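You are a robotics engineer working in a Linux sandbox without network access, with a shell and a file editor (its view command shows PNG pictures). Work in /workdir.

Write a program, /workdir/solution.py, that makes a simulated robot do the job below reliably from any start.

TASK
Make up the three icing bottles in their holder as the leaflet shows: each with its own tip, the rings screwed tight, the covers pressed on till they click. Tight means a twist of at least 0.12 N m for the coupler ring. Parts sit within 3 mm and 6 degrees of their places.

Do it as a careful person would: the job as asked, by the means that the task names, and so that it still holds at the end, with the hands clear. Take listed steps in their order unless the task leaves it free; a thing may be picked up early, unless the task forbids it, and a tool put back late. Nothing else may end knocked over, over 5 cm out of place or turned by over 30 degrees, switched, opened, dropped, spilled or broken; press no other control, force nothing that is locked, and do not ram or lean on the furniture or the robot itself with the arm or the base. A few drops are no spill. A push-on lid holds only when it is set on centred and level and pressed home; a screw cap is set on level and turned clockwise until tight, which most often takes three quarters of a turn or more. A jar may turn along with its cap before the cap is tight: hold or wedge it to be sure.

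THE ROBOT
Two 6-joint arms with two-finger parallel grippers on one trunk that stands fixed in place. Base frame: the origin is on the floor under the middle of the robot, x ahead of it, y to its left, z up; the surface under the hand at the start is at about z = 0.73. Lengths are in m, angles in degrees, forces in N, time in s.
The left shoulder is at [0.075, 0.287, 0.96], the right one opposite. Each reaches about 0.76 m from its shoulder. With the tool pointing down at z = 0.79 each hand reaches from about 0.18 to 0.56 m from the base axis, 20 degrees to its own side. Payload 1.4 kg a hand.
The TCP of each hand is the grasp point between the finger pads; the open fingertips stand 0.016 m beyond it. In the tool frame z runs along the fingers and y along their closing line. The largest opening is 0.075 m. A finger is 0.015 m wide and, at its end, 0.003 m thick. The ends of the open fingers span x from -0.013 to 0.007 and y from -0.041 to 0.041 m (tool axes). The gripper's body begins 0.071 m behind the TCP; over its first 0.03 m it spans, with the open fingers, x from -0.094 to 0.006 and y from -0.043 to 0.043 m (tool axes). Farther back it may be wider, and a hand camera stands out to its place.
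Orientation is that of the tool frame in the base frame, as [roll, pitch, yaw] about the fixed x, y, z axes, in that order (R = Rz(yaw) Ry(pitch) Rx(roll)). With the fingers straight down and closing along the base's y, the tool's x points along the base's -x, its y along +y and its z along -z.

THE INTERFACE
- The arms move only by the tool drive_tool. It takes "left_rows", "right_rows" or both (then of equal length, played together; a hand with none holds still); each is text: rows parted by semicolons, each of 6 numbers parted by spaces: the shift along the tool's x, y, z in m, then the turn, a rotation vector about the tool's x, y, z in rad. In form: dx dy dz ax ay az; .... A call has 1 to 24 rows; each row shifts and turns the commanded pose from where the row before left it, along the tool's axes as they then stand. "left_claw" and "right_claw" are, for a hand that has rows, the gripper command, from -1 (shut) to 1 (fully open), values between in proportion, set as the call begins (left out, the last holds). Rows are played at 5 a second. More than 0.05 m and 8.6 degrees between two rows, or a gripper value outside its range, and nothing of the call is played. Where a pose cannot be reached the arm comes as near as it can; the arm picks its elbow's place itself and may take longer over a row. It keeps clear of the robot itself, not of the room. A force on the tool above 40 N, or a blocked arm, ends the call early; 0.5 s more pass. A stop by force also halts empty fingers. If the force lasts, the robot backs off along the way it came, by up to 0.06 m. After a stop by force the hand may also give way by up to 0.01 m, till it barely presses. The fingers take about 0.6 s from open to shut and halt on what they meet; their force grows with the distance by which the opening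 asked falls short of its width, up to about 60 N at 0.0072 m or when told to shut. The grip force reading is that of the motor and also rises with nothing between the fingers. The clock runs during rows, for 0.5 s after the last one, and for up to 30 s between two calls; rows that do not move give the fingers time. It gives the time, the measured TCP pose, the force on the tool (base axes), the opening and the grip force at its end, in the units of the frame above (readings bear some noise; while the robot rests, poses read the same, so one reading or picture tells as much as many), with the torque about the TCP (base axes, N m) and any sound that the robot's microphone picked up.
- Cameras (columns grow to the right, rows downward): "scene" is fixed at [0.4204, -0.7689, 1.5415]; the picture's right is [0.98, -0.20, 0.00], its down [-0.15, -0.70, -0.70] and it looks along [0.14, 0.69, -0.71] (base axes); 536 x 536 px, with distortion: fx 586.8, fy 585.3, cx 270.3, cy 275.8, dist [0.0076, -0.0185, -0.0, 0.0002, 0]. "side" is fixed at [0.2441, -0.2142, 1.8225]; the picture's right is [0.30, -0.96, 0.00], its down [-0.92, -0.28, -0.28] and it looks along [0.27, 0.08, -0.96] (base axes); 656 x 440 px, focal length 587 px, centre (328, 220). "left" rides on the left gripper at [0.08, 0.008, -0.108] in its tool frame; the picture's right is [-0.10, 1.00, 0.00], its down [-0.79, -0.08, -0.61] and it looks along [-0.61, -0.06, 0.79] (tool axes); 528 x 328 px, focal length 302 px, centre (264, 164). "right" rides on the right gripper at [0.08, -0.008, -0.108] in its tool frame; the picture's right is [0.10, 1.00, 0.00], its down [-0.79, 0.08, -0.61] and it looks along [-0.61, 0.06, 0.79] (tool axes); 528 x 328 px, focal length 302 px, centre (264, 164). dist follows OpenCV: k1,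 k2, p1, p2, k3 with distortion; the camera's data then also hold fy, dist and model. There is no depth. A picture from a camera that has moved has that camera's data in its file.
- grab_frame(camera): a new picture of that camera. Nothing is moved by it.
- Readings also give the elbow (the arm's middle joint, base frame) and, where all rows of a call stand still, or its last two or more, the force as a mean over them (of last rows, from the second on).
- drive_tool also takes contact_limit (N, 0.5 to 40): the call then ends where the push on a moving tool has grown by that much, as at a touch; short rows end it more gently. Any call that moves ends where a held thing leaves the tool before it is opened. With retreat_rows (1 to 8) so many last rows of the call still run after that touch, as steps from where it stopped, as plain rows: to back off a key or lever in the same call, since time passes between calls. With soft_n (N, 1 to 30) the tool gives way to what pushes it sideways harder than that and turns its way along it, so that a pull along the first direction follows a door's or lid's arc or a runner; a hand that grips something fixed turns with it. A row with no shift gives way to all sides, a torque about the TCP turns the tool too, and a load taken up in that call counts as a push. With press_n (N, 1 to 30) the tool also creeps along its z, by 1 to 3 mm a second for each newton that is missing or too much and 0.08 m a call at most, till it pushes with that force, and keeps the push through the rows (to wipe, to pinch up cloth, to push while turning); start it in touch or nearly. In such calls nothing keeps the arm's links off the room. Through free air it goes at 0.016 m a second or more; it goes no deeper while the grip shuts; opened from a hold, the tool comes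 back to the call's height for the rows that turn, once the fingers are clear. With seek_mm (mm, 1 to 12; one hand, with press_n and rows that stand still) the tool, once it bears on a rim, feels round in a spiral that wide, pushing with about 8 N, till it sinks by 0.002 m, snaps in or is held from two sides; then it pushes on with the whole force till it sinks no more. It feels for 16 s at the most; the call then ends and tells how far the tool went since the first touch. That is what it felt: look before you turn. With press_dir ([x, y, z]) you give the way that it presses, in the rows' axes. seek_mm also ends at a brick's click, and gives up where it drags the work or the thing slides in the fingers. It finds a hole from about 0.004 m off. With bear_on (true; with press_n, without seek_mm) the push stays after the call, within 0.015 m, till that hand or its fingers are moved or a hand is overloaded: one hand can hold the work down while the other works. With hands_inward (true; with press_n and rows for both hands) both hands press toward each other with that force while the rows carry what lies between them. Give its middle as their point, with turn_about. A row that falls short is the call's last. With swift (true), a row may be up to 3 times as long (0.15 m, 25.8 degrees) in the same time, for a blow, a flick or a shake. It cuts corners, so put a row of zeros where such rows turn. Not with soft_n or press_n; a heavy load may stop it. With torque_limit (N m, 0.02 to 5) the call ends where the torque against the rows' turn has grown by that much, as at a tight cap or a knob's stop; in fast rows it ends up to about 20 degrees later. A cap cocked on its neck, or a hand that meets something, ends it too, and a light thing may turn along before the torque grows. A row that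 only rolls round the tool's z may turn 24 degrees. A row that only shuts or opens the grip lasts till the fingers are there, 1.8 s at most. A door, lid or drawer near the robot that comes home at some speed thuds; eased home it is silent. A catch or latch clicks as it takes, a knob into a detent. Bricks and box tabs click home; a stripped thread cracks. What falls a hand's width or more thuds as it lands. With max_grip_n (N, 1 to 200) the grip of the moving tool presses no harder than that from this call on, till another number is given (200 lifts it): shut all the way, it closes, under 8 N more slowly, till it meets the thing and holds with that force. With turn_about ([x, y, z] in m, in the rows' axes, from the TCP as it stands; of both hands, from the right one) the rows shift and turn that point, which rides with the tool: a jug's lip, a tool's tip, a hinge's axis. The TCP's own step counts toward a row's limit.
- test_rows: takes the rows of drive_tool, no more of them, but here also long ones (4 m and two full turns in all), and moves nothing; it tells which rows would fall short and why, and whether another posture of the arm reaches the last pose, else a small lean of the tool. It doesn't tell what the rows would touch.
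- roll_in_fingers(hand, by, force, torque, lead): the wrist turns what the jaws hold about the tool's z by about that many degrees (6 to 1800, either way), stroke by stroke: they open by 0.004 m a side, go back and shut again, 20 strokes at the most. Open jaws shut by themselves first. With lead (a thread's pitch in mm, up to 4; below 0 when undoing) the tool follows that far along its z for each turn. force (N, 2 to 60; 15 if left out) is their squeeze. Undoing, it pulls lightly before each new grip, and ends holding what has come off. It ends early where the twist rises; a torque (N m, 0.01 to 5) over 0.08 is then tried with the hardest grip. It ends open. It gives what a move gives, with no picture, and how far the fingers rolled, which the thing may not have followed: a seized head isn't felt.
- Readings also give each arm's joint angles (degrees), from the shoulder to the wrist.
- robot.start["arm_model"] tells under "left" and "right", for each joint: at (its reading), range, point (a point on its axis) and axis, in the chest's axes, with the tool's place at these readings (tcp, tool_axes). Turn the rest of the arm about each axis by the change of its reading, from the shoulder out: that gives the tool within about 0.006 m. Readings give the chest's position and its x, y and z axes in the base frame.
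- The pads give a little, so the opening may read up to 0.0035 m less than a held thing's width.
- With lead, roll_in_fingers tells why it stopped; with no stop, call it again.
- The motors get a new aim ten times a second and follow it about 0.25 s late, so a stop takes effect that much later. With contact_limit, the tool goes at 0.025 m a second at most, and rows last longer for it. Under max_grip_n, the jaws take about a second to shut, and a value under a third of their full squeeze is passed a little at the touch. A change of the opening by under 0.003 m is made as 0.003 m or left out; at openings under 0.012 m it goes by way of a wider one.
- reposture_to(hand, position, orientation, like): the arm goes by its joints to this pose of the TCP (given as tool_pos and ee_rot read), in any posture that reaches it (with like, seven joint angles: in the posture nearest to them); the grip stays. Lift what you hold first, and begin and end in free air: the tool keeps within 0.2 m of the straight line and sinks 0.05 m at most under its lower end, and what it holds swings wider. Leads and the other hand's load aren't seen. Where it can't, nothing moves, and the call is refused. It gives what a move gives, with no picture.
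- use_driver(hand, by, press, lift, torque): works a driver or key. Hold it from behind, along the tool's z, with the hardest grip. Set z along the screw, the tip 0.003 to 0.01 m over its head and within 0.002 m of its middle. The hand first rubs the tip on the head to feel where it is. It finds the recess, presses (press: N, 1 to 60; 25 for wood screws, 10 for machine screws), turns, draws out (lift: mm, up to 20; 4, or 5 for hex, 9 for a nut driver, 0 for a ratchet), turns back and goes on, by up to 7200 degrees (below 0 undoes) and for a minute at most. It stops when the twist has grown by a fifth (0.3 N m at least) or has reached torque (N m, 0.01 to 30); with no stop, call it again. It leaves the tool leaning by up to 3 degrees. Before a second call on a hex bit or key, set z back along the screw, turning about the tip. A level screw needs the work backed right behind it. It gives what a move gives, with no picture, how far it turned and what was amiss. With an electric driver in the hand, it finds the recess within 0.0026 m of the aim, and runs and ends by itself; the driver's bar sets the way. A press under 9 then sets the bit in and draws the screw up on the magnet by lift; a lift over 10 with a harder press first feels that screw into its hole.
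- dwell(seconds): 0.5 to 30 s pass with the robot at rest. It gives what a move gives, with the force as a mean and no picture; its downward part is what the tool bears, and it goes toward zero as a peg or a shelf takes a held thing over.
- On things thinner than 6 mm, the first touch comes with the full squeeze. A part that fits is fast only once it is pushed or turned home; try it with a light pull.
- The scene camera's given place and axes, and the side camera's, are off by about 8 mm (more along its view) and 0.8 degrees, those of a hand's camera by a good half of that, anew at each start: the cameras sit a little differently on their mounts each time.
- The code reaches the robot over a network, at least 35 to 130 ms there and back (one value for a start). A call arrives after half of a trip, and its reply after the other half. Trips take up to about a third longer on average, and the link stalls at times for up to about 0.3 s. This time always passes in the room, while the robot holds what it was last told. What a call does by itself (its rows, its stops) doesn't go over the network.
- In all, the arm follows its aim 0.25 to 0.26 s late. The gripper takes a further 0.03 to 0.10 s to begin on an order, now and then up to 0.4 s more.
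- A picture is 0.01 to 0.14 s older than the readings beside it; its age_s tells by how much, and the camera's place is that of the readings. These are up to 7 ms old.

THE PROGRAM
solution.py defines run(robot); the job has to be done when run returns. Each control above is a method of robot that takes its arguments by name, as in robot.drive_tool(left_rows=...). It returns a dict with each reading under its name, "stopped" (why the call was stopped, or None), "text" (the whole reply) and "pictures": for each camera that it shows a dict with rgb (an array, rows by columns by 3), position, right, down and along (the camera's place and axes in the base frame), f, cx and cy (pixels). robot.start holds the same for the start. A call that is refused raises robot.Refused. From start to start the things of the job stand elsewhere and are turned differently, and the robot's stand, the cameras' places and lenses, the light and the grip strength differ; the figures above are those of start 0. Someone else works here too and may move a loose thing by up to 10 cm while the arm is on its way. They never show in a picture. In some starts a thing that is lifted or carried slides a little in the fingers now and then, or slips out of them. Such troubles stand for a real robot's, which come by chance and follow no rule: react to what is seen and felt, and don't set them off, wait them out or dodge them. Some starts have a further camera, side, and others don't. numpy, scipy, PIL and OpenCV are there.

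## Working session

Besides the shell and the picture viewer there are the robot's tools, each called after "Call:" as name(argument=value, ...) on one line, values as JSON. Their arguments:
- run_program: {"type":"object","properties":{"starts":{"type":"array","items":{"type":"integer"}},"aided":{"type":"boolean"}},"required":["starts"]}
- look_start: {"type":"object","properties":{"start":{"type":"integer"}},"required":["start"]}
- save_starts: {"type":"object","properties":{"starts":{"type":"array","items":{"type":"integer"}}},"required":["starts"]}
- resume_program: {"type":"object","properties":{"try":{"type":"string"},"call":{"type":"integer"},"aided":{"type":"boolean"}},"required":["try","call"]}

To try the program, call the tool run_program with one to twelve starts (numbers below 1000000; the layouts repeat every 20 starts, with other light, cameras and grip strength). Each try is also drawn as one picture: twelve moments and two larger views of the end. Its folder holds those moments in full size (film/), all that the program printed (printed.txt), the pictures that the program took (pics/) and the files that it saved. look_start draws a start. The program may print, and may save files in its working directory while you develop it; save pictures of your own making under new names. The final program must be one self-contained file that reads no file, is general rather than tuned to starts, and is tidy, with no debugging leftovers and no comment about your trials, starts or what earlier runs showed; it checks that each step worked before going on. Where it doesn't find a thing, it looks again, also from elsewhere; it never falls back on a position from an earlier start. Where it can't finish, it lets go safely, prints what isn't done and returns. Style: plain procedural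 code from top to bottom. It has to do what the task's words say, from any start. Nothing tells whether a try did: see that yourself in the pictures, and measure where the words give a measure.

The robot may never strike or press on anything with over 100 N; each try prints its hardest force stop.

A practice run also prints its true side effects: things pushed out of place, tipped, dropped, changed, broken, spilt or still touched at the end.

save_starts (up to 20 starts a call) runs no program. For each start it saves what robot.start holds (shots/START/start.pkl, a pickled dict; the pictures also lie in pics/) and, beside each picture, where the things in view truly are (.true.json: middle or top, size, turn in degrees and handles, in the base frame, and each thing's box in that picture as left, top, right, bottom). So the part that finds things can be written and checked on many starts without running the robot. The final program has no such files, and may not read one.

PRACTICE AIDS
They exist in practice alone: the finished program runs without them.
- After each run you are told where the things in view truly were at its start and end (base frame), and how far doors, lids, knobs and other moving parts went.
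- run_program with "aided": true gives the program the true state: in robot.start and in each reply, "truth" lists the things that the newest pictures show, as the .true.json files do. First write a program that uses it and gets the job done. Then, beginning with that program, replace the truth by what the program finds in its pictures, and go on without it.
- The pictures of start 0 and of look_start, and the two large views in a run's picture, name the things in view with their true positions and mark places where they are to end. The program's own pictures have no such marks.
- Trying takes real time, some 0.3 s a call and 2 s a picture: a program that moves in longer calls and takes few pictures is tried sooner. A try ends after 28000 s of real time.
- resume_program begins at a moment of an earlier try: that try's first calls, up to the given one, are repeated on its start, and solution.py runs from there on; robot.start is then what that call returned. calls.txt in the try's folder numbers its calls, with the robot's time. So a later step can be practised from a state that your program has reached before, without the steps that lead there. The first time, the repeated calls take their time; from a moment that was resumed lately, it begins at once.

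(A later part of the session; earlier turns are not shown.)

```bash
cd /workdir; cat src/a_model.py src/b_filter.py
```

```text
"""Make up three icing bottles in their holder.

The hand cameras match outlines of the known parts to the edges in their pictures. One filter
holds where every part is and how far each arm truly lies from its readings.
"""
import itertools
import re

import cv2
import numpy as np
from scipy.spatial.transform import Rotation

HANDS = ("left", "right")
UP = np.array([0.0, 0.0, 1.0])
TABLE = 0.73

# The leaflet: each bottle's tip, and the bottle's pocket counted leftward from the middle one.
LEAFLET = {"yellow": ("black", -1), "green": ("silver", 0), "pink": ("gold", 1)}

# ---------------------------------------------------------------- shapes (mm)

# Turned parts: (height, half flat side, radius, is a visible line), from the foot up the outside.
PROFILES = {
    "bottle": [(0, 13.5, 0, 0), (0, 13.5, 8.3, 0), (71.7, 13.5, 8.3, 1), (79.8, 13.5, 8.3, 0),
               (86.8, 0, 17, 0), (86.9, 0, 14.3, 0), (99, 0, 14.3, 0), (99, 0, 10, 0),
               (108.5, 0, 9, 0), (110.5, 0, 7.8, 0), (110.5, 0, 5.7, 1), (100, 0, 5.7, 0)],
    "tip": [(0, 0, 0, 0), (0, 0, 10.8, 1), (0, 0, 14.2, 0), (1.5, 0, 14.1, 0), (1.6, 0, 12.4, 0),
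            (10, 0, 11.7, 0), (41.7, 0, 4, 0), (41.7, 0, 3.2, 1), (40, 0, 3.2, 0)],
    "ring": [(0, 0, 12.8, 0), (0, 0, 15.5, 1), (0, 0, 18.7, 0), (13.2, 0, 18.8, 0),
             (16.2, 0, 17.1, 0), (16.2, 0, 12.8, 1), (13, 0, 12.8, 0)],
    "cover": [(0, 0, 0, 0), (0, 0, 8.3, 1), (0, 0, 10.1, 1), (16.3, 0, 9.9, 0),
              (19.8, 0, 7.8, 0), (19.8, 0, 0, 0)],
}
# How far each kind's axis may lean from upright when it has fallen and come to rest (degrees).
RESTS = {"bottle": (0, 90), "tip": (0, 104), "ring": (0, 90, 180), "cover": (0, 90, 180)}
HOLDER = (42, 128, 45)  # half depth, half length, height
POCKET_PITCH, POCKET_HALF, POCKET_FLOOR = 82, 23.3, 9
DOT_RADIUS, DOT_HEIGHT = 10, 23.2
BOARD = (118.8, 368.5, 8)
# A finger's outline in the tool frame: (x, distance out from its pad, z).
FINGER = np.array([(-39, 0, -24.6), (-6.9, 0, 14.4), (5, 0, 16), (5.9, 2.7, 16),
                   (6, 7.6, -11.5), (6.3, 20.5, -42.9)])
RADII = {"holder": 42, "bottle": 22, "tip": 13, "ring": 19, "cover": 10}
# Balls that hold each kind: (height of the centre, radius).
BALLS = {"holder": (23, 137), "bottle": (55, 63), "tip": (20, 26), "ring": (8, 21),
         "cover": (10, 16), "hand": (-60, 130), "board": (0, 0)}


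# ---------------------------------------------------------------- poses

def pose(position=(0, 0, 0), turn=(0, 0, 0)):
    """The 4x4 pose of a position and a rotation vector or matrix."""
    out = np.eye(4)
    out[:3, :3] = turn if np.ndim(turn) == 2 else cv2.Rodrigues(np.array(turn, float))[0]
    out[:3, 3] = position
    return out


def inverse(a):
    return pose(-a[:3, 3] @ a[:3, :3], a[:3, :3].T)


def carry(a, points):
    return np.asarray(points) @ a[:3, :3].T + a[:3, 3]


def nudged(a, twist):
    """Pose a, shifted and turned about its own origin along the base axes."""
    return pose(a[:3, 3] + twist[:3], pose(turn=twist[3:])[:3, :3] @ a[:3, :3])


def gap(a, b):
    """The twist that nudges pose a to pose b."""
    turn = Rotation.from_matrix(b[:3, :3] @ a[:3, :3].T).as_rotvec()
    return np.r_[b[:3, 3] - a[:3, 3], turn]


def raised(a, height):
    return pose(UP * height) @ a


def spun(degrees):
    return pose(turn=UP * np.radians(degrees))


def tool_at(position, yaw, tilt):
    """A tool that heads along yaw, its fingers tilted forward from straight down (degrees)."""
    down = pose(turn=(0, np.pi - np.radians(tilt), 0))
    return pose(position) @ spun(yaw) @ down


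def heading(a):
    return np.degrees(np.arctan2(-a[0, 1], a[1, 1]))


def lean(a):
    return np.degrees(np.arccos(np.clip(a[2, 2], -1, 1)))


def is_lying(a):
    return 45 < lean(a) < 135


def norm(a):
    return np.linalg.norm(a, axis=-1)


# ---------------------------------------------------------------- outlines and solids

def turned_mesh(kind, sides=48):
    angle = (np.arange(sides) + 0.5) * 2 * np.pi / sides
    circle = np.c_[np.cos(angle), np.sin(angle)]
    return np.array([np.c_[flat * np.sign(circle) + radius * circle, np.full(sides, z)]
                     for z, flat, radius, _ in PROFILES[kind]])


MESHES = {kind: turned_mesh(kind) for kind in PROFILES}


def lowest(thing, at):
    """The height of the lowest point of a thing at this pose."""
    return carry(at, MESHES[thing["kind"]] / 1000)[..., 2].min() if thing["kind"] in MESHES else 0


def rectangle(y, half_x, half_y, z):
    return np.array([(sx * half_x, y + sy * half_y, z)
                     for sx, sy in ((-1, -1), (1, -1), (1, 1), (-1, 1))], float)


def outline(thing, eye):
    """Both ends of the lines that a thing may show to an eye, in its own frame (mm)."""
    kind = thing["kind"]
    if kind in PROFILES:
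        here = MESHES[kind]
        beside = np.roll(here, -1, 1)
        normal = np.cross(beside[1:] - here[:-1], here[1:] - beside[:-1])
        middle = (here[1:] + here[:-1] + beside[1:] + beside[:-1]) / 4
        facing = (normal * (eye - middle)).sum(2) > 0
        marked = np.array([row[3] for row in PROFILES[kind][1:-1]], bool)[:, None]
        along = facing != np.roll(facing, 1, 1)
        around = (facing[1:] != facing[:-1]) | (marked & facing[1:])
        return (np.r_[here[:-1][along], here[1:-1][around]],
                np.r_[here[1:][along], beside[1:-1][around]])
    if kind == "hand":
        fingers = [(FINGER + (0, thing["width"] * 500, 0)) * (1, sign, 1) for sign in (-1, 1)]
        return np.vstack([f[:-1] for f in fingers]), np.vstack([f[1:] for f in fingers])
    if kind == "board":
        start = rectangle(0, *BOARD)
        end = np.roll(start, -1, 0)
        middle = (start + end)[:, :2] / 2
        near = (middle * (eye[:2] - middle)).sum(1) > 0
        drop = np.outer(near, UP * BOARD[2])
        return start - drop, end - drop
    loops = [rectangle(0, *HOLDER[:2], 0), rectangle(0, *HOLDER)]
    angle = np.arange(24) * np.pi / 12
    for y in (-POCKET_PITCH, 0, POCKET_PITCH):
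        loops.append(rectangle(y, POCKET_HALF, POCKET_HALF, HOLDER[2]))
        loops.append(np.c_[np.full(24, -HOLDER[0] - 0.3), y + DOT_RADIUS * np.cos(angle),
                           DOT_HEIGHT + DOT_RADIUS * np.sin(angle)])
    return (np.vstack(loops + loops[:1]),
            np.vstack([np.roll(loop, -1, 0) for loop in loops] + loops[1:2]))


def least(*values):
    return np.min(np.broadcast_arrays(*values), axis=0)


def depth_inside(thing, points):
    """About how deep points of a thing's own frame lie in it; negative outside (mm)."""
    kind = thing["kind"]
    x, y, z = np.abs(points[..., 0]), np.abs(points[..., 1]), points[..., 2]
    if kind == "hand":
        x, out = points[..., 0], y - thing["width"] * 500
        thick = np.interp(z, (-60, -43, -11.5, 16), (27, 22, 8, 3))
        finger = least(out, thick - out, 6.5 - x, 16.5 - z, z + 75, (x + 20 - 0.85 * z) * 0.76,
                       x + 90)
        rack = least(8 - x, x + 94, np.maximum(45, thing["width"] * 500 + 27) - y, -52 - z, z + 101)
        wrist = least(40 - np.hypot(x + 45, y), -100 - z, z + 250)
        stalk = least(7 - np.hypot(y, z + 108), x, 80 - x)
        camera = 24 - np.sqrt((x - 86) ** 2 + y ** 2 + (z + 116) ** 2)
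        return np.max([finger, rack, wrist, stalk, camera], axis=0)
    if kind == "board":
        return least(BOARD[0] - x, BOARD[1] - y, BOARD[2] - z)
    if kind == "holder":
        pocket = np.maximum(x, np.minimum(y, np.abs(y - POCKET_PITCH))) - POCKET_HALF
        return least(HOLDER[0] - x, HOLDER[1] - y, z, HOLDER[2] - z,
                     np.maximum(pocket, POCKET_FLOOR - z))
    rows = np.array(PROFILES[kind], float)
    flank = rows[1:np.argmax(rows[:, 0]) + 1]
    heights = flank[:, 0] + np.arange(len(flank)) * 1e-3
    flat, radius = np.interp(z, heights, flank[:, 1]), np.interp(z, heights, flank[:, 2])
    wall = radius - np.hypot(np.maximum(x - flat, 0), np.maximum(y - flat, 0))
    hole = np.hypot(x, y) - rows[-1, 2] if kind == "ring" else np.inf
    return least(wall, z, heights[-1] - z, hole)


# ---------------------------------------------------------------- the arms

JOINTS = [0, 1, 3, 4, 5, 6]  # the third entry of the readings is no joint
WRIST, TRUNK = (-0.045, 0, -0.2), 0.19  # the wrist in the tool frame, and its least x


def arm_chain(hand, angles):
    """The tool pose at these joint angles, and its twist for a radian of each joint."""
    moved, points, axes = hand["chest"], [], []
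    for point, axis, change in zip(hand["points"], hand["axes"], np.radians(angles - hand["zero"])):
        points.append(carry(moved, point))
        axes.append(moved[:3, :3] @ axis)
        turn = pose(turn=axis * change)
        turn[:3, 3] = point - turn[:3, :3] @ point
        moved = moved @ turn
    tool = moved @ hand["tool"]
    return tool, np.r_[np.cross(axes, tool[:3, 3] - np.array(points)).T, np.array(axes).T]


def solve_arm(hand, goal, angles=None, bend=25):
    """Joint angles that put the tool at the goal with the elbow bent at least so far, or None.

    A way that goes on from given angles may stay as cramped as the arm is now.
    """
    low, high = hand["limits"].T.copy()
    low[2] = bend
    if angles is not None:
        low, high = np.minimum(low, hand["angles"] - 4), np.maximum(high, hand["angles"] + 4)
    elif carry(goal, WRIST)[0] > TRUNK:
        angles = hand["zero"]
    else:
        return None
    for _ in range(20):
        tool, jacobian = arm_chain(hand, angles)
        miss = gap(tool, goal)
        if norm(miss[:3]) < 3e-4 and norm(miss[3:]) < 2e-3:
            return angles
        step = np.linalg.solve(jacobian.T @ jacobian + 1e-5 * np.eye(6), jacobian.T @ miss)
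        step *= min(1, 0.4 / np.abs(step).max())
        angles = np.clip(angles + np.degrees(step), low, high)
    return None


def error_terms(hand, angles):
    """How the unknowns of an arm twist its tool: joint zeros, wrist, stand and passing play."""
    tool, jacobian = arm_chain(hand, angles)
    return np.hstack([jacobian, np.kron(np.eye(2), tool[:3, :3]), np.eye(6), np.eye(6)])


# ---------------------------------------------------------------- the filter

def spread(shift, turn):
    """Variances of a pose from its spread in mm and in degrees, each one value or three."""
    return np.r_[np.ones(3) * shift / 1000, np.ones(3) * np.radians(turn)] ** 2


PLAY = spread(0.9, 0.25)
ARM_DOUBT = np.r_[np.radians([0.6, 0.7, 0.7, 1.3, 1.3, 1.3]) ** 2,
                  spread(3, (1.2, 1.2, 2.5)), spread(4, 0.5), PLAY]


def add_frame(world, variances, **frame):
    """Enter a hand, camera or thing, with its unknowns, in the filter."""
    size = len(world["doubt"])
    frame["slots"] = np.arange(size, size + len(variances))
    world["doubt"] = np.pad(world["doubt"], (0, len(variances)))
    world["doubt"][frame["slots"], frame["slots"]] = variances
    world["frames"].append(frame)
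    return frame


def attach(world, thing, parent, link, variances):
    """Say anew where a thing is on its parent (None for the base), and how surely."""
    thing.update(parent=parent, link=link, known=True)
    world["doubt"][thing["slots"]] = world["doubt"][:, thing["slots"]] = 0
    loosen(world, thing, variances)


def loosen(world, thing, variances):
    """Add to the doubt about a thing's pose, along the base axes."""
    axes = np.kron(np.eye(2), where(thing)[:3, :3])
    world["doubt"][np.ix_(thing["slots"], thing["slots"])] += axes.T * variances @ axes


def where(frame):
    """The best guess of a frame's true pose."""
    if frame["kind"] == "hand":
        return nudged(frame["read"], frame["terms"] @ frame["errors"])
    return frame["link"] if frame["parent"] is None else where(frame["parent"]) @ frame["link"]


def sensitivity(world, frame):
    """The twist of a frame about the base origin for a unit of each unknown."""
    out = np.zeros((6, len(world["doubt"])))
    while frame is not None:
        at = where(frame)
        is_hand = frame["kind"] == "hand"
        own = frame["terms"] if is_hand else np.kron(np.eye(2), at[:3, :3])
        out[:, frame["slots"]] = np.r_[own[:3] + np.cross(at[:3, 3], own[3:].T).T, own[3:]]
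        frame = None if is_hand else frame["parent"]
    return out


def correct(world, change):
    for frame in world["frames"]:
        step = change[frame["slots"]]
        if frame["kind"] == "hand":
            frame["errors"] = frame["errors"] + step
        else:
            frame["link"] = frame["link"] @ pose(step[:3], step[3:])


def snapshot(world):
    return [dict(frame) for frame in world["frames"]], world["doubt"].copy()


def restore(world, saved):
    for frame, old in zip(world["frames"], saved[0]):
        frame.update(old)
    world["doubt"] = saved[1].copy()


def known_things(world):
    return [frame for frame in world["frames"] if frame.get("known")]


def standing_things(world):
    return [thing for thing in known_things(world)
            if thing["parent"] is None or thing["parent"]["kind"] != "hand"]


# ---------------------------------------------------------------- pictures

CHANNELS = np.float32([[0.33, 0.33, 0.33], [1, -1, 0], [0.5, 0.5, -1]]).T


def camera_pose(picture):
    axes = np.array([picture["right"], picture["down"], picture["along"]]).T
    return pose(picture["position"], Rotation.from_matrix(axes).as_matrix())


def make_view(picture, camera):
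    smooth = cv2.GaussianBlur(picture["rgb"].astype(np.float32), (0, 0), 0.6)
    return {"camera": camera, "image": smooth, "focal": picture["f"],
            "centre": np.array([picture["cx"], picture["cy"]]) - 0.5}


def project(view, eye, points):
    local = carry(inverse(eye), points)
    return local[..., :2] / np.maximum(local[..., 2:], 1e-3) * view["focal"] + view["centre"]


def in_picture(view, pixels):
    size = view["image"].shape[1::-1]
    return ((pixels > 2) & (pixels < np.subtract(size, 3))).all(-1)


def covered_by(thing, at, eye, points, margin):
    """Which points a thing at this pose covers, seen from the eye, by more than a margin (mm)."""
    length = norm(eye[:3, 3] - points)
    ray = (eye[:3, 3] - points) / length[:, None]
    height, radius = np.array(BALLS[thing["kind"]]) / 1000
    offset = carry(at, UP * height) - points
    nearest = (offset * ray).sum(1)
    half = np.sqrt(np.maximum(radius ** 2 - norm(offset) ** 2 + nearest ** 2, 0))
    first, last = np.maximum(nearest - half, 0.001), np.minimum(nearest + half, length - 0.04)
    covered = first < last
    if covered.any():
        steps = np.linspace(0, 1, min(60, int(radius / 0.0012))) ** 1.5
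        along = first[covered, None] + (last - first)[covered, None] * steps
        inside = carry(inverse(at), points[covered, None] + along[..., None] * ray[covered, None])
        covered[covered.copy()] = depth_inside(thing, inside * 1000).max(1) > margin
    return covered


def hidden(world, eye, points, own=None):
    """Which points are covered, seen from the eye, by the known things or by a hand."""
    covered = np.zeros(len(points), bool)
    for thing in known_things(world) + [world[name] for name in HANDS]:
        if thing is not own or thing["kind"] != "hand":
            margin = 0.15 if thing is own else -0.8 if thing["kind"] == "hand" else 0
            rest = ~covered
            covered[rest] = covered_by(thing, where(thing), eye, points[rest], margin)
    return covered


def outline_points(view, eye, thing, at, spacing=2.5):
    """Points and directions along a thing's outline, about evenly spaced in the picture."""
    start, end = (carry(at, ends / 1000)
                  for ends in outline(thing, carry(inverse(at), eye[:3, 3]) * 1000))
    length = norm(project(view, eye, start) - project(view, eye, end))
    length = np.minimum(length, norm(end - start) * (400 if thing["kind"] == "board" else 5000))
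    total = np.r_[0, np.cumsum(length)]
    marks = np.arange(spacing / 2, total[-1], spacing)
    line = np.searchsorted(total, marks) - 1
    runs = (end - start)[line]
    points = start[line] + runs * ((marks - total[line]) / length[line])[:, None]
    return points, runs / norm(runs)[:, None]


def visible_outline(world, view, thing):
    """The part of a thing's outline that the picture should show, in the thing's own frame."""
    eye, at = where(view["camera"]), where(thing)
    points, runs = outline_points(view, eye, thing, at)
    keep = in_picture(view, project(view, eye, points)) & (carry(inverse(eye), points)[:, 2] > 0.04)
    keep[keep] = ~hidden(world, eye, points[keep], thing)
    return carry(inverse(at), points[keep]), runs[keep] @ at[:3, :3]


def pixels_and_normals(view, eye, points, runs):
    pixels = project(view, eye, points)
    along = project(view, eye, points + runs * 1e-4) - pixels
    along /= norm(along)[..., None] + 1e-12
    return pixels, along[..., ::-1] * (-1, 1)


def faintest_edge(thing):
    """The contrast at which an edge of this thing half counts: silver mirrors what is around it."""
    return 0.03 if thing["name"] == "silver tip" else 0.06


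def nearest_edges(view, pixels, normals, reach, faintest):
    """For each pixel, how far along its normal the likeliest edge lies, and how clear it is."""
    far = np.ceil(2.5 * reach) + 1
    steps = np.arange(-far, far + 0.1, 0.5)
    colours = 0
    for aside in (-1, 0, 1):
        spots = pixels + aside * normals[:, ::-1] * (1, -1)
        spots = (spots[:, None] + steps[:, None] * normals[:, None]).astype(np.float32)
        colours = colours + cv2.remap(view["image"], spots, None, cv2.INTER_LINEAR,
                                      borderMode=cv2.BORDER_REPLICATE) / 3
    slope = norm((colours[:, 2:] - colours[:, :-2]) @ CHANNELS)
    contrast = (slope / (colours[:, 1:-1].mean(2) + 25))[:, 1:-1] ** 2
    before, here, after = slope[:, :-2], slope[:, 1:-1], slope[:, 2:]
    clear = contrast / (contrast + faintest ** 2) * ((here >= after) & (here > before))
    offset = steps[2:-2] + 0.25 * np.clip(
        (before - after) / np.minimum(before - 2 * here + after, -1e-6), -1, 1)
    best = np.arange(len(pixels)), (clear * np.exp(-0.5 * (offset / reach) ** 2)).argmax(1)
    return offset[best], clear[best]


def outline_slack(eye, points, pixels):
    """How far, as a twist, an outline may mislead: blur makes a thing seem nearer or farther."""
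    middle = points.mean(0)
    about = np.eye(6)
    about[:3, 3:] = np.cross(np.eye(3), middle)
    size = norm(pixels - pixels.mean(0)).mean()
    ray = np.r_[middle - eye[:3, 3], 0, 0, 0] * (0.006 + 0.45 / size)
    turn = 0.15 + 20 / size
    return about @ np.diag(spread(0.15, turn)) @ about.T + np.outer(ray, ray)


def measure(world, view, thing, fit, first_reach):
    """Find the edges near a thing's outline, and how they depend on the filter's unknowns."""
    eye, at = where(view["camera"]), where(thing)
    points, runs = carry(at, fit["shown"][0]), fit["shown"][1] @ at[:3, :3].T
    points = points + fit["off"][:3] + np.cross(fit["off"][3:], points)
    pixels, normals = pixels_and_normals(view, eye, points, runs)
    local = carry(inverse(eye), points)
    pull = normals * view["focal"] / local[:, 2:]
    pull = np.c_[pull, -(pull * local[:, :2]).sum(1) / local[:, 2]] @ eye[:3, :3].T
    rows = np.c_[pull, np.cross(points, pull)]
    twist = sensitivity(world, thing) - sensitivity(world, view["camera"])
    slack = outline_slack(eye, points, pixels) * (thing["kind"] != "hand")
    unsure = np.sqrt(((rows @ (twist @ world["doubt"] @ twist.T + slack)) * rows).sum(1).mean())
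    reach = max(1, 0.7 * fit["reach"]) if "reach" in fit else np.clip(unsure, 1.5, first_reach)
    offset, clear = nearest_edges(view, pixels, normals, reach, faintest_edge(thing))
    fit.update(rows=rows, twist=twist, slack=slack, reach=reach, clear=clear,
               offset=offset + rows @ fit["off"], share=np.mean(clear * np.exp(-0.5 * offset ** 2)))


def match(world, view, things, reach=7, guess=0):
    """Update the filter so that these things' outlines lie on the picture's edges.

    Gives for each thing that is in sight the share of its outline that does, and its length.
    """
    prior, total = world["doubt"], np.zeros(len(world["doubt"])) + guess
    correct(world, total)
    fits = {thing["name"]: {"off": np.zeros(6)} for thing in things}
    for turn in range(7):
        seen = {}
        for thing in things:
            fit = fits[thing["name"]]
            if turn % 3 == 0:
                fit["shown"] = visible_outline(world, view, thing)
            if len(fit["shown"][0]) >= 8:
                measure(world, view, thing, fit, reach)
                seen[thing["name"]] = fit
        step = np.zeros_like(total)
        for _ in range(3):
            weight, push = np.zeros_like(prior), np.zeros_like(total)
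            for fit in seen.values():
                rows, twist, noise = fit["rows"], fit["twist"], fit["reach"]
                miss = (fit["offset"] - rows @ (twist @ step + fit["off"])) / noise
                weighted = rows.T * fit["clear"] / (1 + 2 * miss ** 2) ** 2 / (1.2 * noise) ** 2
                weighted = np.linalg.solve(np.eye(6) + weighted @ rows @ fit["slack"], weighted)
                fit["weighted"] = weighted
                weight += twist.T @ (weighted @ rows) @ twist
                push += twist.T @ (weighted @ fit["offset"])
            gain = np.linalg.solve(np.eye(len(prior)) + prior @ weight, prior)
            step = gain @ (push + weight @ total) - total
            for fit in seen.values():
                left = fit["offset"] - fit["rows"] @ (fit["twist"] @ step)
                fit["off"] = fit["slack"] @ (fit["weighted"] @ left)
        correct(world, step)
        total += step
    world["doubt"] = (gain + gain.T) / 2
    return {name: (fit["share"], len(fit["offset"])) for name, fit in seen.items()}


def overall(fits, things=None):
    """The share of all the outlines, or of these things' outlines, that lies on edges."""
    names = fits if things is None else [thing["name"] for thing in things]
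    chosen = [fits[name] for name in names if name in fits]
    return sum(share * size for share, size in chosen) / (sum(size for _, size in chosen) + 1e-9)


def edge_map(view, blur, faintest=0.06):
    """How strongly each pixel's edge runs, by doubled direction."""
    across, down = (cv2.Sobel(view["image"], cv2.CV_32F, *axis) / 8 @ CHANNELS
                    for axis in ((1, 0), (0, 1)))
    xx, yy, xy = (across ** 2).sum(2), (down ** 2).sum(2), (across * down).sum(2)
    scale = xx + yy + (0.8 * faintest * (view["image"].mean(2) + 25)) ** 2
    return cv2.GaussianBlur(np.dstack([xx - yy, 2 * xy]) / scale[..., None], (0, 0), blur)


def read_map(image, pixels):
    column = np.clip(np.rint(pixels[..., 0]), 0, image.shape[1] - 1).astype(int)
    row = np.clip(np.rint(pixels[..., 1]), 0, image.shape[0] - 1).astype(int)
    return image[row, column]


def edge_scores(view, edges, eye, points, runs, shifts):
    """How well an outline meets the edges for each of many shifts in space."""
    normals = pixels_and_normals(view, eye, points, runs)[1]
    doubled = np.c_[normals[:, 0] ** 2 - normals[:, 1] ** 2, 2 * normals.prod(1)]
    pixels = project(view, eye, points + shifts.reshape(len(shifts), -1, 3))
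    return ((read_map(edges, pixels) * doubled).sum(2) * in_picture(view, pixels)).mean(1)


def grid(*ranges):
    return np.array(list(itertools.product(*ranges)), float)


def rough_guess(world, view, things):
    """A change of the unknowns that brings these things, moving as one, near their edges."""
    eye = where(view["camera"])
    shown = [(where(thing), *visible_outline(world, view, thing)) for thing in things]
    points = np.vstack([carry(at, local) for at, local, _ in shown])
    runs = np.vstack([along @ at[:3, :3].T for at, _, along in shown])
    if len(points) < 8:
        return 0
    some = slice(None, None, len(points) // 250 + 1)
    points, runs = points[some], runs[some]
    twist = sensitivity(world, things[0]) - sensitivity(world, view["camera"])
    doubt = twist @ world["doubt"] @ twist.T + 1e-12 * np.eye(6)
    chance, middle, spreads = np.random.default_rng(0), np.zeros(6), doubt * 2
    for blur in (5, 4, 3, 2, 1.5):
        tried = chance.multivariate_normal(middle, spreads, 1000, check_valid="ignore")
        shifts = tried[:, None, :3] + np.cross(tried[:, None, 3:], points)
        edges = edge_map(view, blur, faintest_edge(things[0]))
        scores = edge_scores(view, edges, eye, points, runs, shifts)
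        best = tried[np.argsort(scores)[-25:]]
        middle, spreads = best.mean(0), np.cov(best.T) + 0.1 * spreads
    return world["doubt"] @ twist.T @ np.linalg.solve(doubt, middle)
```

```bash
cd /workdir; cat src/c_move.py src/d_look.py
```

```text
# ---------------------------------------------------------------- readings and moves

class Trouble(Exception):
    """A step that went wrong, and may be tried again."""


class NotFound(Exception):
    """A thing that no lookout shows."""


def new_world(robot):
    """The filter with both hands and their cameras, as the robot starts."""
    start = robot.start
    world = {"robot": robot, "frames": [], "doubt": np.zeros((0, 0)), "clicks": 0}
    for name in HANDS:
        model = start["arm_model"][name]
        axes = np.array(model["axis"], float)[JOINTS]
        limits = np.array(model["range"], float)[JOINTS] + (6, -6)
        tool = Rotation.from_matrix(np.transpose(model["tool_axes"])).as_matrix()
        hand = world[name] = add_frame(
            world, ARM_DOUBT, kind="hand", name=name, errors=np.zeros(24),
            held=None, grip=0, slipped=False,
            chest=pose(start["chest position"], np.transpose(start["chest axes"])),
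            points=np.array(model["point"])[JOINTS], axes=axes / norm(axes)[:, None],
            zero=np.array(model["at"])[JOINTS], limits=limits, tool=pose(model["tcp"], tool),
            read=read_pose(start, name), aim=read_pose(start, name))
        hand["mount"] = inverse(hand["read"]) @ camera_pose(start["pictures"][name])
        hand["camera"] = add_frame(world, spread((3, 3, 5), 0.35), kind="camera", name=name,
                                   parent=hand, link=hand["mount"], colours={})
    names = ["holder", "board"]
    names += [f"{kind} {number}" for kind in ("ring", "cover") for number in "123"]
    for colour, (finish, _) in LEAFLET.items():
        names += [colour + " bottle", finish + " tip"]
    for name in names:
        kind = next(word for word in name.split() if word in BALLS)
        world[name] = add_frame(world, np.zeros(6), kind=kind, name=name, known=False, parent=None,
                                link=pose((0.5, 0, TABLE)), lost=False, done=False)
    take_readings(world, start)
    return world


def read_pose(reply, name):
    turn = Rotation.from_euler("xyz", reply[name + "_ee_rot"], degrees=True)
    return pose(reply[name + "_tool_pos"], turn.as_matrix())


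def take_readings(world, reply):
    """Note a reply's readings; the play that was seen in an arm fades as it moves on."""
    for name in HANDS:
        hand, read = world[name], read_pose(reply, name)
        moved = gap(hand["read"], read)
        keep = np.exp(-norm(moved[:3]) / 0.1 - norm(moved[3:]) / 0.5)
        slots = hand["slots"][-6:]
        world["doubt"][slots] *= keep
        world["doubt"][:, slots] *= keep
        world["doubt"][slots, slots] += (1 - keep ** 2) * PLAY
        angles = np.array(reply[name + "_joint angles"])[JOINTS]
        hand.update(read=read, angles=angles, terms=error_terms(hand, angles),
                    errors=hand["errors"] * np.r_[np.ones(18), np.full(6, keep)],
                    width=reply[name + "_width"], torque=reply[name + "_moment"][2])
    world["clicks"] += len(re.findall("heard:.*(?:snap|click)", reply.get("text", "")))


def snap(world, hand):
    """A new picture from a hand's camera."""
    picture = world["robot"].grab_frame(camera=hand["name"])["pictures"][hand["name"]]
    hand["read"] = camera_pose(picture) @ inverse(hand["mount"])
    return make_view(picture, hand["camera"])


def between(a, b, step=0.03, turn=6):
    """Poses from just after a up to b, no more than a step (m) and a turn (degrees) apart."""
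    twist = gap(a, b)
    count = int(max(norm(twist[:3]) / step, np.degrees(norm(twist[3:])) / turn)) + 1
    return [nudged(a, twist * (k + 1) / count) for k in range(count)]


def play(world, hand, aims, **options):
    """Lead a hand's command through these poses; gives the last reply."""
    name = hand["name"]
    for first in range(0, len(aims), 24):
        rows = []
        for aim in aims[first:first + 24]:
            row = np.round(gap(hand["aim"], aim).reshape(2, 3) @ hand["aim"][:3, :3], 4)
            rows.append(" ".join(f"{value:.4f}" for value in row.ravel()))
            hand["aim"] = hand["aim"] @ pose(*row)
        reply = world["robot"].drive_tool(**{name + "_rows": "; ".join(rows)}, **options)
        take_readings(world, reply)
        reply["short"] = bool(reply["stopped"]) or "out of reach" in reply["text"]
        if reply["short"]:
            hand["aim"] = hand["read"] if reply["stopped"] else aim_for(hand, where(hand))
        lost = "left the tool" in reply["text"] or hand["width"] < hand["grip"] - 0.006
        if hand["held"] and lost:
            hand["slipped"] = True
            raise Trouble("the " + hand["held"]["name"] + " slipped out")
        if reply["short"]:
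            take_readings(world, world["robot"].dwell(seconds=0.5))
            break
    return reply


STIFFNESS = np.array([80, 80, 80, 10, 10, 10])  # N m for a radian of each joint
BOTTLE_WEIGHT = 2


def aim_for(hand, goal, push=0):
    """The command at which the soft arm truly holds the tool at the goal, pushing down (N)."""
    angles = solve_arm(hand, goal, hand["angles"])
    angles = hand["angles"] if angles is None else angles
    tool, jacobian = arm_chain(hand, angles)
    weight = BOTTLE_WEIGHT if hand["held"] and hand["held"]["kind"] == "bottle" else 0
    bent = arm_chain(hand, angles + np.degrees(jacobian[2] * (weight - push) / STIFFNESS))[0]
    return nudged(nudged(goal, -error_terms(hand, angles) @ hand["errors"]), gap(tool, bent))


def recall_aim(hand):
    """A free arm rests near its command: mend the note of it where a stop has put that off."""
    rest = aim_for(hand, where(hand))
    lag = gap(rest, hand["aim"])
    excess = max(norm(lag[:3]) / 0.016, np.degrees(norm(lag[3:])) / 2.2)
    if excess > 1:
        hand["aim"] = nudged(rest, 0.3 * lag / excess)


def move(world, hand, goals, step=0.03, turn=6, push=0, **options):
    """Go in straight lines through these true poses, and come to rest."""
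    aims = [hand["aim"]]
    for goal in goals:
        aim = aim_for(hand, goal, push)
        if norm(gap(aims[-1], aim)) > 1e-4:
            aims += between(aims[-1], aim, step, turn)
    return play(world, hand, aims[1:] + aims[-1:] * 3, **options)


def settle(world, hand, goal, level, height):
    """Make up for the joints' friction till the tool truly stands at the goal."""
    for tries in range(16):
        miss = gap(where(hand), goal)
        worst = max(norm(miss[:2]) / level, abs(miss[2]) / height, np.degrees(norm(miss[3:])) / 0.8)
        if worst < max(1, tries / 8):
            return
        play(world, hand, between(hand["aim"], nudged(hand["aim"], 0.7 * miss), 0.005))
    raise Trouble("the " + hand["name"] + " hand does not get to its place")


def bearing(hand):
    """How far the command lies below where the tool would float (m)."""
    return aim_for(hand, where(hand))[2, 3] - hand["aim"][2, 3]


def lower(world, hand, goal):
    """Go straight down in short steps till at the goal or held up."""
    for _ in range(60):
        miss = gap(where(hand), goal)
        if miss[2] > -0.0008 or bearing(hand) > 0.016:
            break
        nudge = 0.6 * miss
        nudge[2] = np.clip(nudge[2], -0.003, -0.001)
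        play(world, hand, between(hand["aim"], nudged(hand["aim"], nudge), 0.002))


def set_jaws(world, hand, opening, force=200):
    """Open or shut the jaws to this opening (m), squeezing with this force (N) at the most."""
    claw = float(np.clip(opening / 0.0375 - 1, -1, 1))
    return play(world, hand, [hand["aim"]], max_grip_n=force, **{hand["name"] + "_claw": claw})


# ---------------------------------------------------------------- finding things

# Colours against the board's, in logarithms: brightness, red over green, and both over blue.
COLOURS = {"pink bottle": (0, 0.52, 0.15), "green bottle": (-0.1, -0.23, 0.63),
           "yellow bottle": (0.05, 0.19, 1.04), "black tip": (-1.5, 0, -0.03),
           "silver tip": (-0.05, 0.08, 0.12), "gold tip": (-0.4, 0.24, 0.85),
           "ring": (0.3, 0.05, 0.07), "cover": (-0.45, -0.42, -0.54)}
# Where each kind shows its colour: lowest and highest point, and radius (mm).
FACES = {"bottle": (20, 60, 22), "tip": (8, 26, 9), "ring": (6, 14, 18), "cover": (6, 16, 10)}
# How bright the middle of an upright thing's top looks, at the least and at the most.
TOPS = {"silver tip": (-9, -0.5), "ring": (-9, 0.2), "cover": (-0.3, 9)}
# How each kind is sought: the side of a tile and the step in it (m), the blur (px), and its yaws.
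SWEEPS = {"board": (0.24, 0.008, 2, range(-30, 31, 2)),
          "holder": (0.12, 0.008, 3, range(-50, 51, 10)),
          "bottle": (0.06, 0.003, 2, range(-45, 45, 15)), "tip": (0.04, 0.0016, 1, [0]),
          "ring": (0.04, 0.002, 1.2, [0]), "cover": (0.04, 0.002, 1.2, [0])}


def surface(world, thing, points):
    """The height of the table or board under these points; a lost thing may be on the holder."""
    height = TABLE
    for name, size, counts in (("board", BOARD, thing["kind"] != "board"),
                               ("holder", HOLDER, thing["lost"])):
        local = np.abs(carry(inverse(where(world[name])), points)[..., :2]) * 1000
        over = (local < size[:2]).all(-1) | (not world[name]["known"])
        height = height + size[2] / 1000 * (over & counts)
    return height


def rests(thing):
    return RESTS[thing["kind"]] if thing["lost"] else (0,)


def resting_poses(thing, rest):
    """How a thing may be turned when it rests at this lean; a bottle also lies on an edge."""
    yaws = range(0, 360, 15) if rest % 180 else SWEEPS[thing["kind"]][3]
    rolls = (0, 45) if rest and thing["kind"] == "bottle" else (0,)
    turned = [spun(yaw) @ pose(turn=(0, np.radians(rest), 0)) @ spun(roll)
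              for yaw, roll in grid(yaws, rolls)]
    return [raised(at, -lowest(thing, at)) for at in turned]


def note_backgrounds(world, view):
    """Keep the colours that the board and the table before it have to this camera."""
    eye = where(view["camera"])
    for name, depths in (("board", range(-100, 101, 20)), ("table", range(-220, -139, 10))):
        spots = grid(depths, range(-350, 351, 20), [BOARD[2]]) / 1000
        points = carry(where(world["board"]), spots)
        pixels = project(view, eye, points)
        pixels = pixels[in_picture(view, pixels) & ~hidden(world, eye, points)]
        if world["board"]["known"] and len(pixels) > 20:
            view["camera"]["colours"][name] = np.median(read_map(view["image"], pixels), 0)


def log_colour(colour, white):
    return np.log((colour + 4) / (white + 4)) @ CHANNELS


def colour_scores(world, view, thing, at, shifts):
    """How well the picture has a thing's colours where it would be, for each of many shifts."""
    kind = thing["kind"]
    if kind not in FACES:
        return np.ones(len(shifts))
    eye, name = where(view["camera"]), thing["name"] if thing["name"] in COLOURS else kind
    low, high, radius = FACES[kind]
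    height, angle = grid(np.linspace(low, high, 3), (-0.4, 0, 0.4)).T
    angle = angle + np.arctan2(*carry(inverse(at), eye[:3, 3])[1::-1])
    face = np.c_[radius * np.cos(angle), radius * np.sin(angle), height]
    points = carry(at, np.r_[face, [UP * PROFILES[kind][-2][0]]] / 1000)
    seen = read_map(view["image"], project(view, eye, points + shifts[:, None]))
    backgrounds = view["camera"]["colours"]
    casts = np.outer((0, 0.8) if is_lying(at) else (0,), (1, 0, 0))  # a flank turned up is lit
    if kind == "tip" and lean(at) < 45 and (at[2, 3] + shifts[:, 2]).min() < TABLE + 0.004:
        table = backgrounds.get("table", backgrounds["board"])  # metal mirrors what it stands on
        casts = np.outer((0, 0.5, 1), log_colour(table, backgrounds["board"]))
    colours = log_colour(seen, backgrounds["board"]) - casts[:, None, None]
    leeway = 1.6 if kind == "cover" else 1  # nothing else is blue
    miss = norm((colours[:, :, :-1] - COLOURS[name]) / (0.5, 0.15, 0.25)) / leeway
    darkest, brightest = TOPS[name] if name in TOPS and lean(at) < 45 else (-9, 9)
    top = colours[:, :, -1, 0]
    return (np.exp(-0.5 * miss ** 2).mean(2) * (darkest < top) * (top < brightest)).max(0)


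def likely_places(world, view, thing, reach, rest):
    """Poses within reach of a thing's last place at which the picture may show it, best first."""
    tile, step, blur, _ = SWEEPS[thing["kind"]]
    eye, edges = where(view["camera"]), edge_map(view, blur, faintest_edge(thing))
    steps, count = np.arange(-tile / 2, tile / 2, step), np.ceil(reach / tile - 0.5)
    shifts, tiles = grid(steps, steps, [0]), np.arange(-count, count + 1) * tile
    ways, places = resting_poses(thing, rest), []
    for x, y in grid(tiles, tiles) + where(thing)[:2, 3]:
        spots = shifts + (x, y, TABLE)
        if not 0.25 < x < 0.75 or not in_picture(view, project(view, eye, spots)).any():
            continue
        shifts[:, 2] = surface(world, thing, spots) - TABLE
        for at in pose((x, y, TABLE)) @ ways:
            colour = colour_scores(world, view, thing, at, shifts)
            if colour.max() > 0.4:
                points, runs = outline_points(view, eye, thing, at, 1.5 * blur + 1)
                keep = ~covered_by(thing, at, eye, points, 0.15)
                scores = edge_scores(view, edges, eye, points[keep], runs[keep], shifts) * colour
                places.append((scores.max(), pose(shifts[scores.argmax()]) @ at))
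    return [at for _, at in sorted(places, key=lambda place: -place[0])]


def room_for(world, thing, at):
    """How far a thing that stood at this pose would stay from the others at its level (m)."""
    ground = world["holder"] if at[2, 3] > TABLE + HOLDER[2] / 1000 else None
    gaps = [-depth_inside(other, carry(inverse(where(other)) @ at, UP * 0.008) * 1000)
            for other in standing_things(world)
            if other["parent"] is ground and other is not thing and other["kind"] != "board"]
    return (min(gaps, default=1000) - RADII[thing["kind"]]) / 1000


def find(world, view, thing, reach, beat=0):
    """Seek a standing thing in a picture; it is entered if it fits well, and better than beat."""
    eye, last, first = where(view["camera"]), where(thing), snapshot(world)
    middle = UP * BALLS[thing["kind"]][0] / 1000
    thing["known"] = False
    places = []
    for rest in rests(thing):
        places += itertools.islice((
            at for at in likely_places(world, view, thing, reach, rest)
            if thing["kind"] == "board" or room_for(world, thing, at) > -0.004
            and not hidden(world, eye, carry(at, [middle])).any()), 4)
    best, found, chosen = max(0.5, beat), {}, first
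    for at in places:
        _, _, blur, yaws = SWEEPS[thing["kind"]]
        turn = 10 if len(yaws) > 1 or is_lying(at) else 0
        attach(world, thing, None, at, spread((40, 40, 0.1), (0.05, 0.05, turn)))
        fits = match(world, view, [thing], 2.5 * blur)
        share, size = fits.get(thing["name"], (0, 0))
        share *= min(1, 1.6 * colour_scores(world, view, thing, where(thing), np.zeros((1, 3)))[0])
        if thing["kind"] != "board":
            off_board = surface(world, thing, at[:3, 3]) != TABLE + BOARD[2] / 1000
            strayed = off_board and norm(gap(last, at)[:2]) > 0.04
            share -= 0.12 * strayed + 0.08 * is_lying(at)
            share *= size > 0.5 * len(outline_points(view, eye, thing, at)[0])
            share *= room_for(world, thing, where(thing)) > -0.004
        if share > best:
            best, found, chosen = share, fits, snapshot(world)
        restore(world, first)
    restore(world, chosen)
    return found


def tell_rest(world, views, thing):
    """Choose how a found thing rests, by the length of outline that these pictures bear out.

    It is no longer known if they bear out no way at all.
    """
    thing["known"] = False
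    first = chosen = snapshot(world)
    places = [at for view in views for rest in rests(thing)
              for at in likely_places(world, view, thing, 0.02, rest)[:3]]
    end_over_end = pose(UP * BALLS[thing["kind"]][0] / 500, (np.pi, 0, 0))
    best = -4
    for at in places + [at @ end_over_end for at in places if abs(lean(at) - 90) < 1]:
        attach(world, thing, None, at, spread((10, 10, 0.1), (0.05, 0.05, 10)))
        worth = 0
        for view in views:
            loosen(world, thing, spread((1, 1, 0), 0))
            share, size = match(world, view, [thing], 3).get(thing["name"], (0, 0))
            worth += (share - 0.55) * size
        if worth and worth > best and room_for(world, thing, where(thing)) > -0.004:
            best, chosen = worth, snapshot(world)
        restore(world, first)
    restore(world, chosen)


# ---------------------------------------------------------------- looking

def calibrate_camera(world, hand):
    """Find how a camera sits on its mount from the fingers in its picture."""
    view = snap(world, hand)
    camera = hand["camera"]
    eye = where(camera)
    points, runs = outline_points(view, eye, hand, where(hand), 5)
    shifts = grid(range(-12, 13), range(-12, 13), range(-16, 17, 2)) / 1000
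    scores = edge_scores(view, edge_map(view, 1.5), eye, points, runs, -shifts @ eye[:3, :3].T)
    camera["link"] = camera["link"] @ pose(shifts[scores.argmax()])
    return overall(match(world, view, [hand]))


def loosen_grip(world, thing, shift, turn):
    """Allow that a held thing has slid (mm) and swung (degrees) between the pads."""
    back, lever = thing["link"][:3, :3].T, np.cross(np.eye(3), -thing["link"][:3, 3])
    mapping = np.block([[back, back @ lever], [0 * back, back]])
    variances = spread((shift, 0.1 * shift, shift), (0.3 * turn, turn, 0.3 * turn))
    world["doubt"][np.ix_(thing["slots"], thing["slots"])] += mapping * variances @ mapping.T


def refit(world, view, things, fits, first, guess=0):
    """Fit these things anew from another guess; go back to the first fit unless that is better."""
    again = match(world, view, things, 3, guess)
    if overall(again) > max(0.45, overall(fits, things) + 0.06):
        fits.update(again)
    else:
        restore(world, first)


def fit_standing(world, view, hand):
    """Fit the things that stand; where they fit badly, the arm has more play than usual."""
    before, things = snapshot(world), standing_things(world)
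    fits = match(world, view, things)
    if fits and overall(fits) < 0.65:
        first = snapshot(world)
        restore(world, before)
        slots = hand["slots"][-6:]
        world["doubt"][slots, slots] += 16 * PLAY
        refit(world, view, things, fits, first, rough_guess(world, view, things))
    return fits


def fit_held(world, view, thing):
    """Fit a held thing, which may have rolled ahead or back, slid or swung between the pads."""
    loosen_grip(world, thing, 0.4, 0.7)
    before, tool = snapshot(world), where(thing["parent"])
    forward = carry(spun(heading(tool)), (1, 0, 0)) @ tool[:3, :3]
    fits = match(world, view, [thing])
    for roll in (0.003, -0.003, 0.006, -0.006) if fits else ():
        first = snapshot(world)
        restore(world, before)
        thing["link"] = pose(roll * forward) @ thing["link"]
        loosen_grip(world, thing, 1.5, 1)
        refit(world, view, [thing], fits, first)
    if view["camera"]["parent"] is thing["parent"] and overall(fits) < 0.65:
        first = snapshot(world)
        loosen_grip(world, thing, 4, 8)
        refit(world, view, [thing], fits, first, rough_guess(world, view, [thing]))
    return fits


def look(world, hand):
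    """Take a picture and fit all that is known to it, following what has slid or been moved.

    Gives the picture, and how well each thing in sight fits it.
    """
    view = snap(world, hand)
    fits = fit_standing(world, view, hand)
    for name in HANDS:
        if world[name]["held"]:
            fits.update(fit_held(world, view, world[name]["held"]))
    note_backgrounds(world, view)
    for thing in standing_things(world):
        share, size = fits.get(thing["name"], (1, 0))
        if share < 0.52 and size > 15 and thing["parent"] is None and thing["kind"] != "board":
            fits.update(find(world, view, thing, 0.13, share + 0.15))
    return view, fits
```

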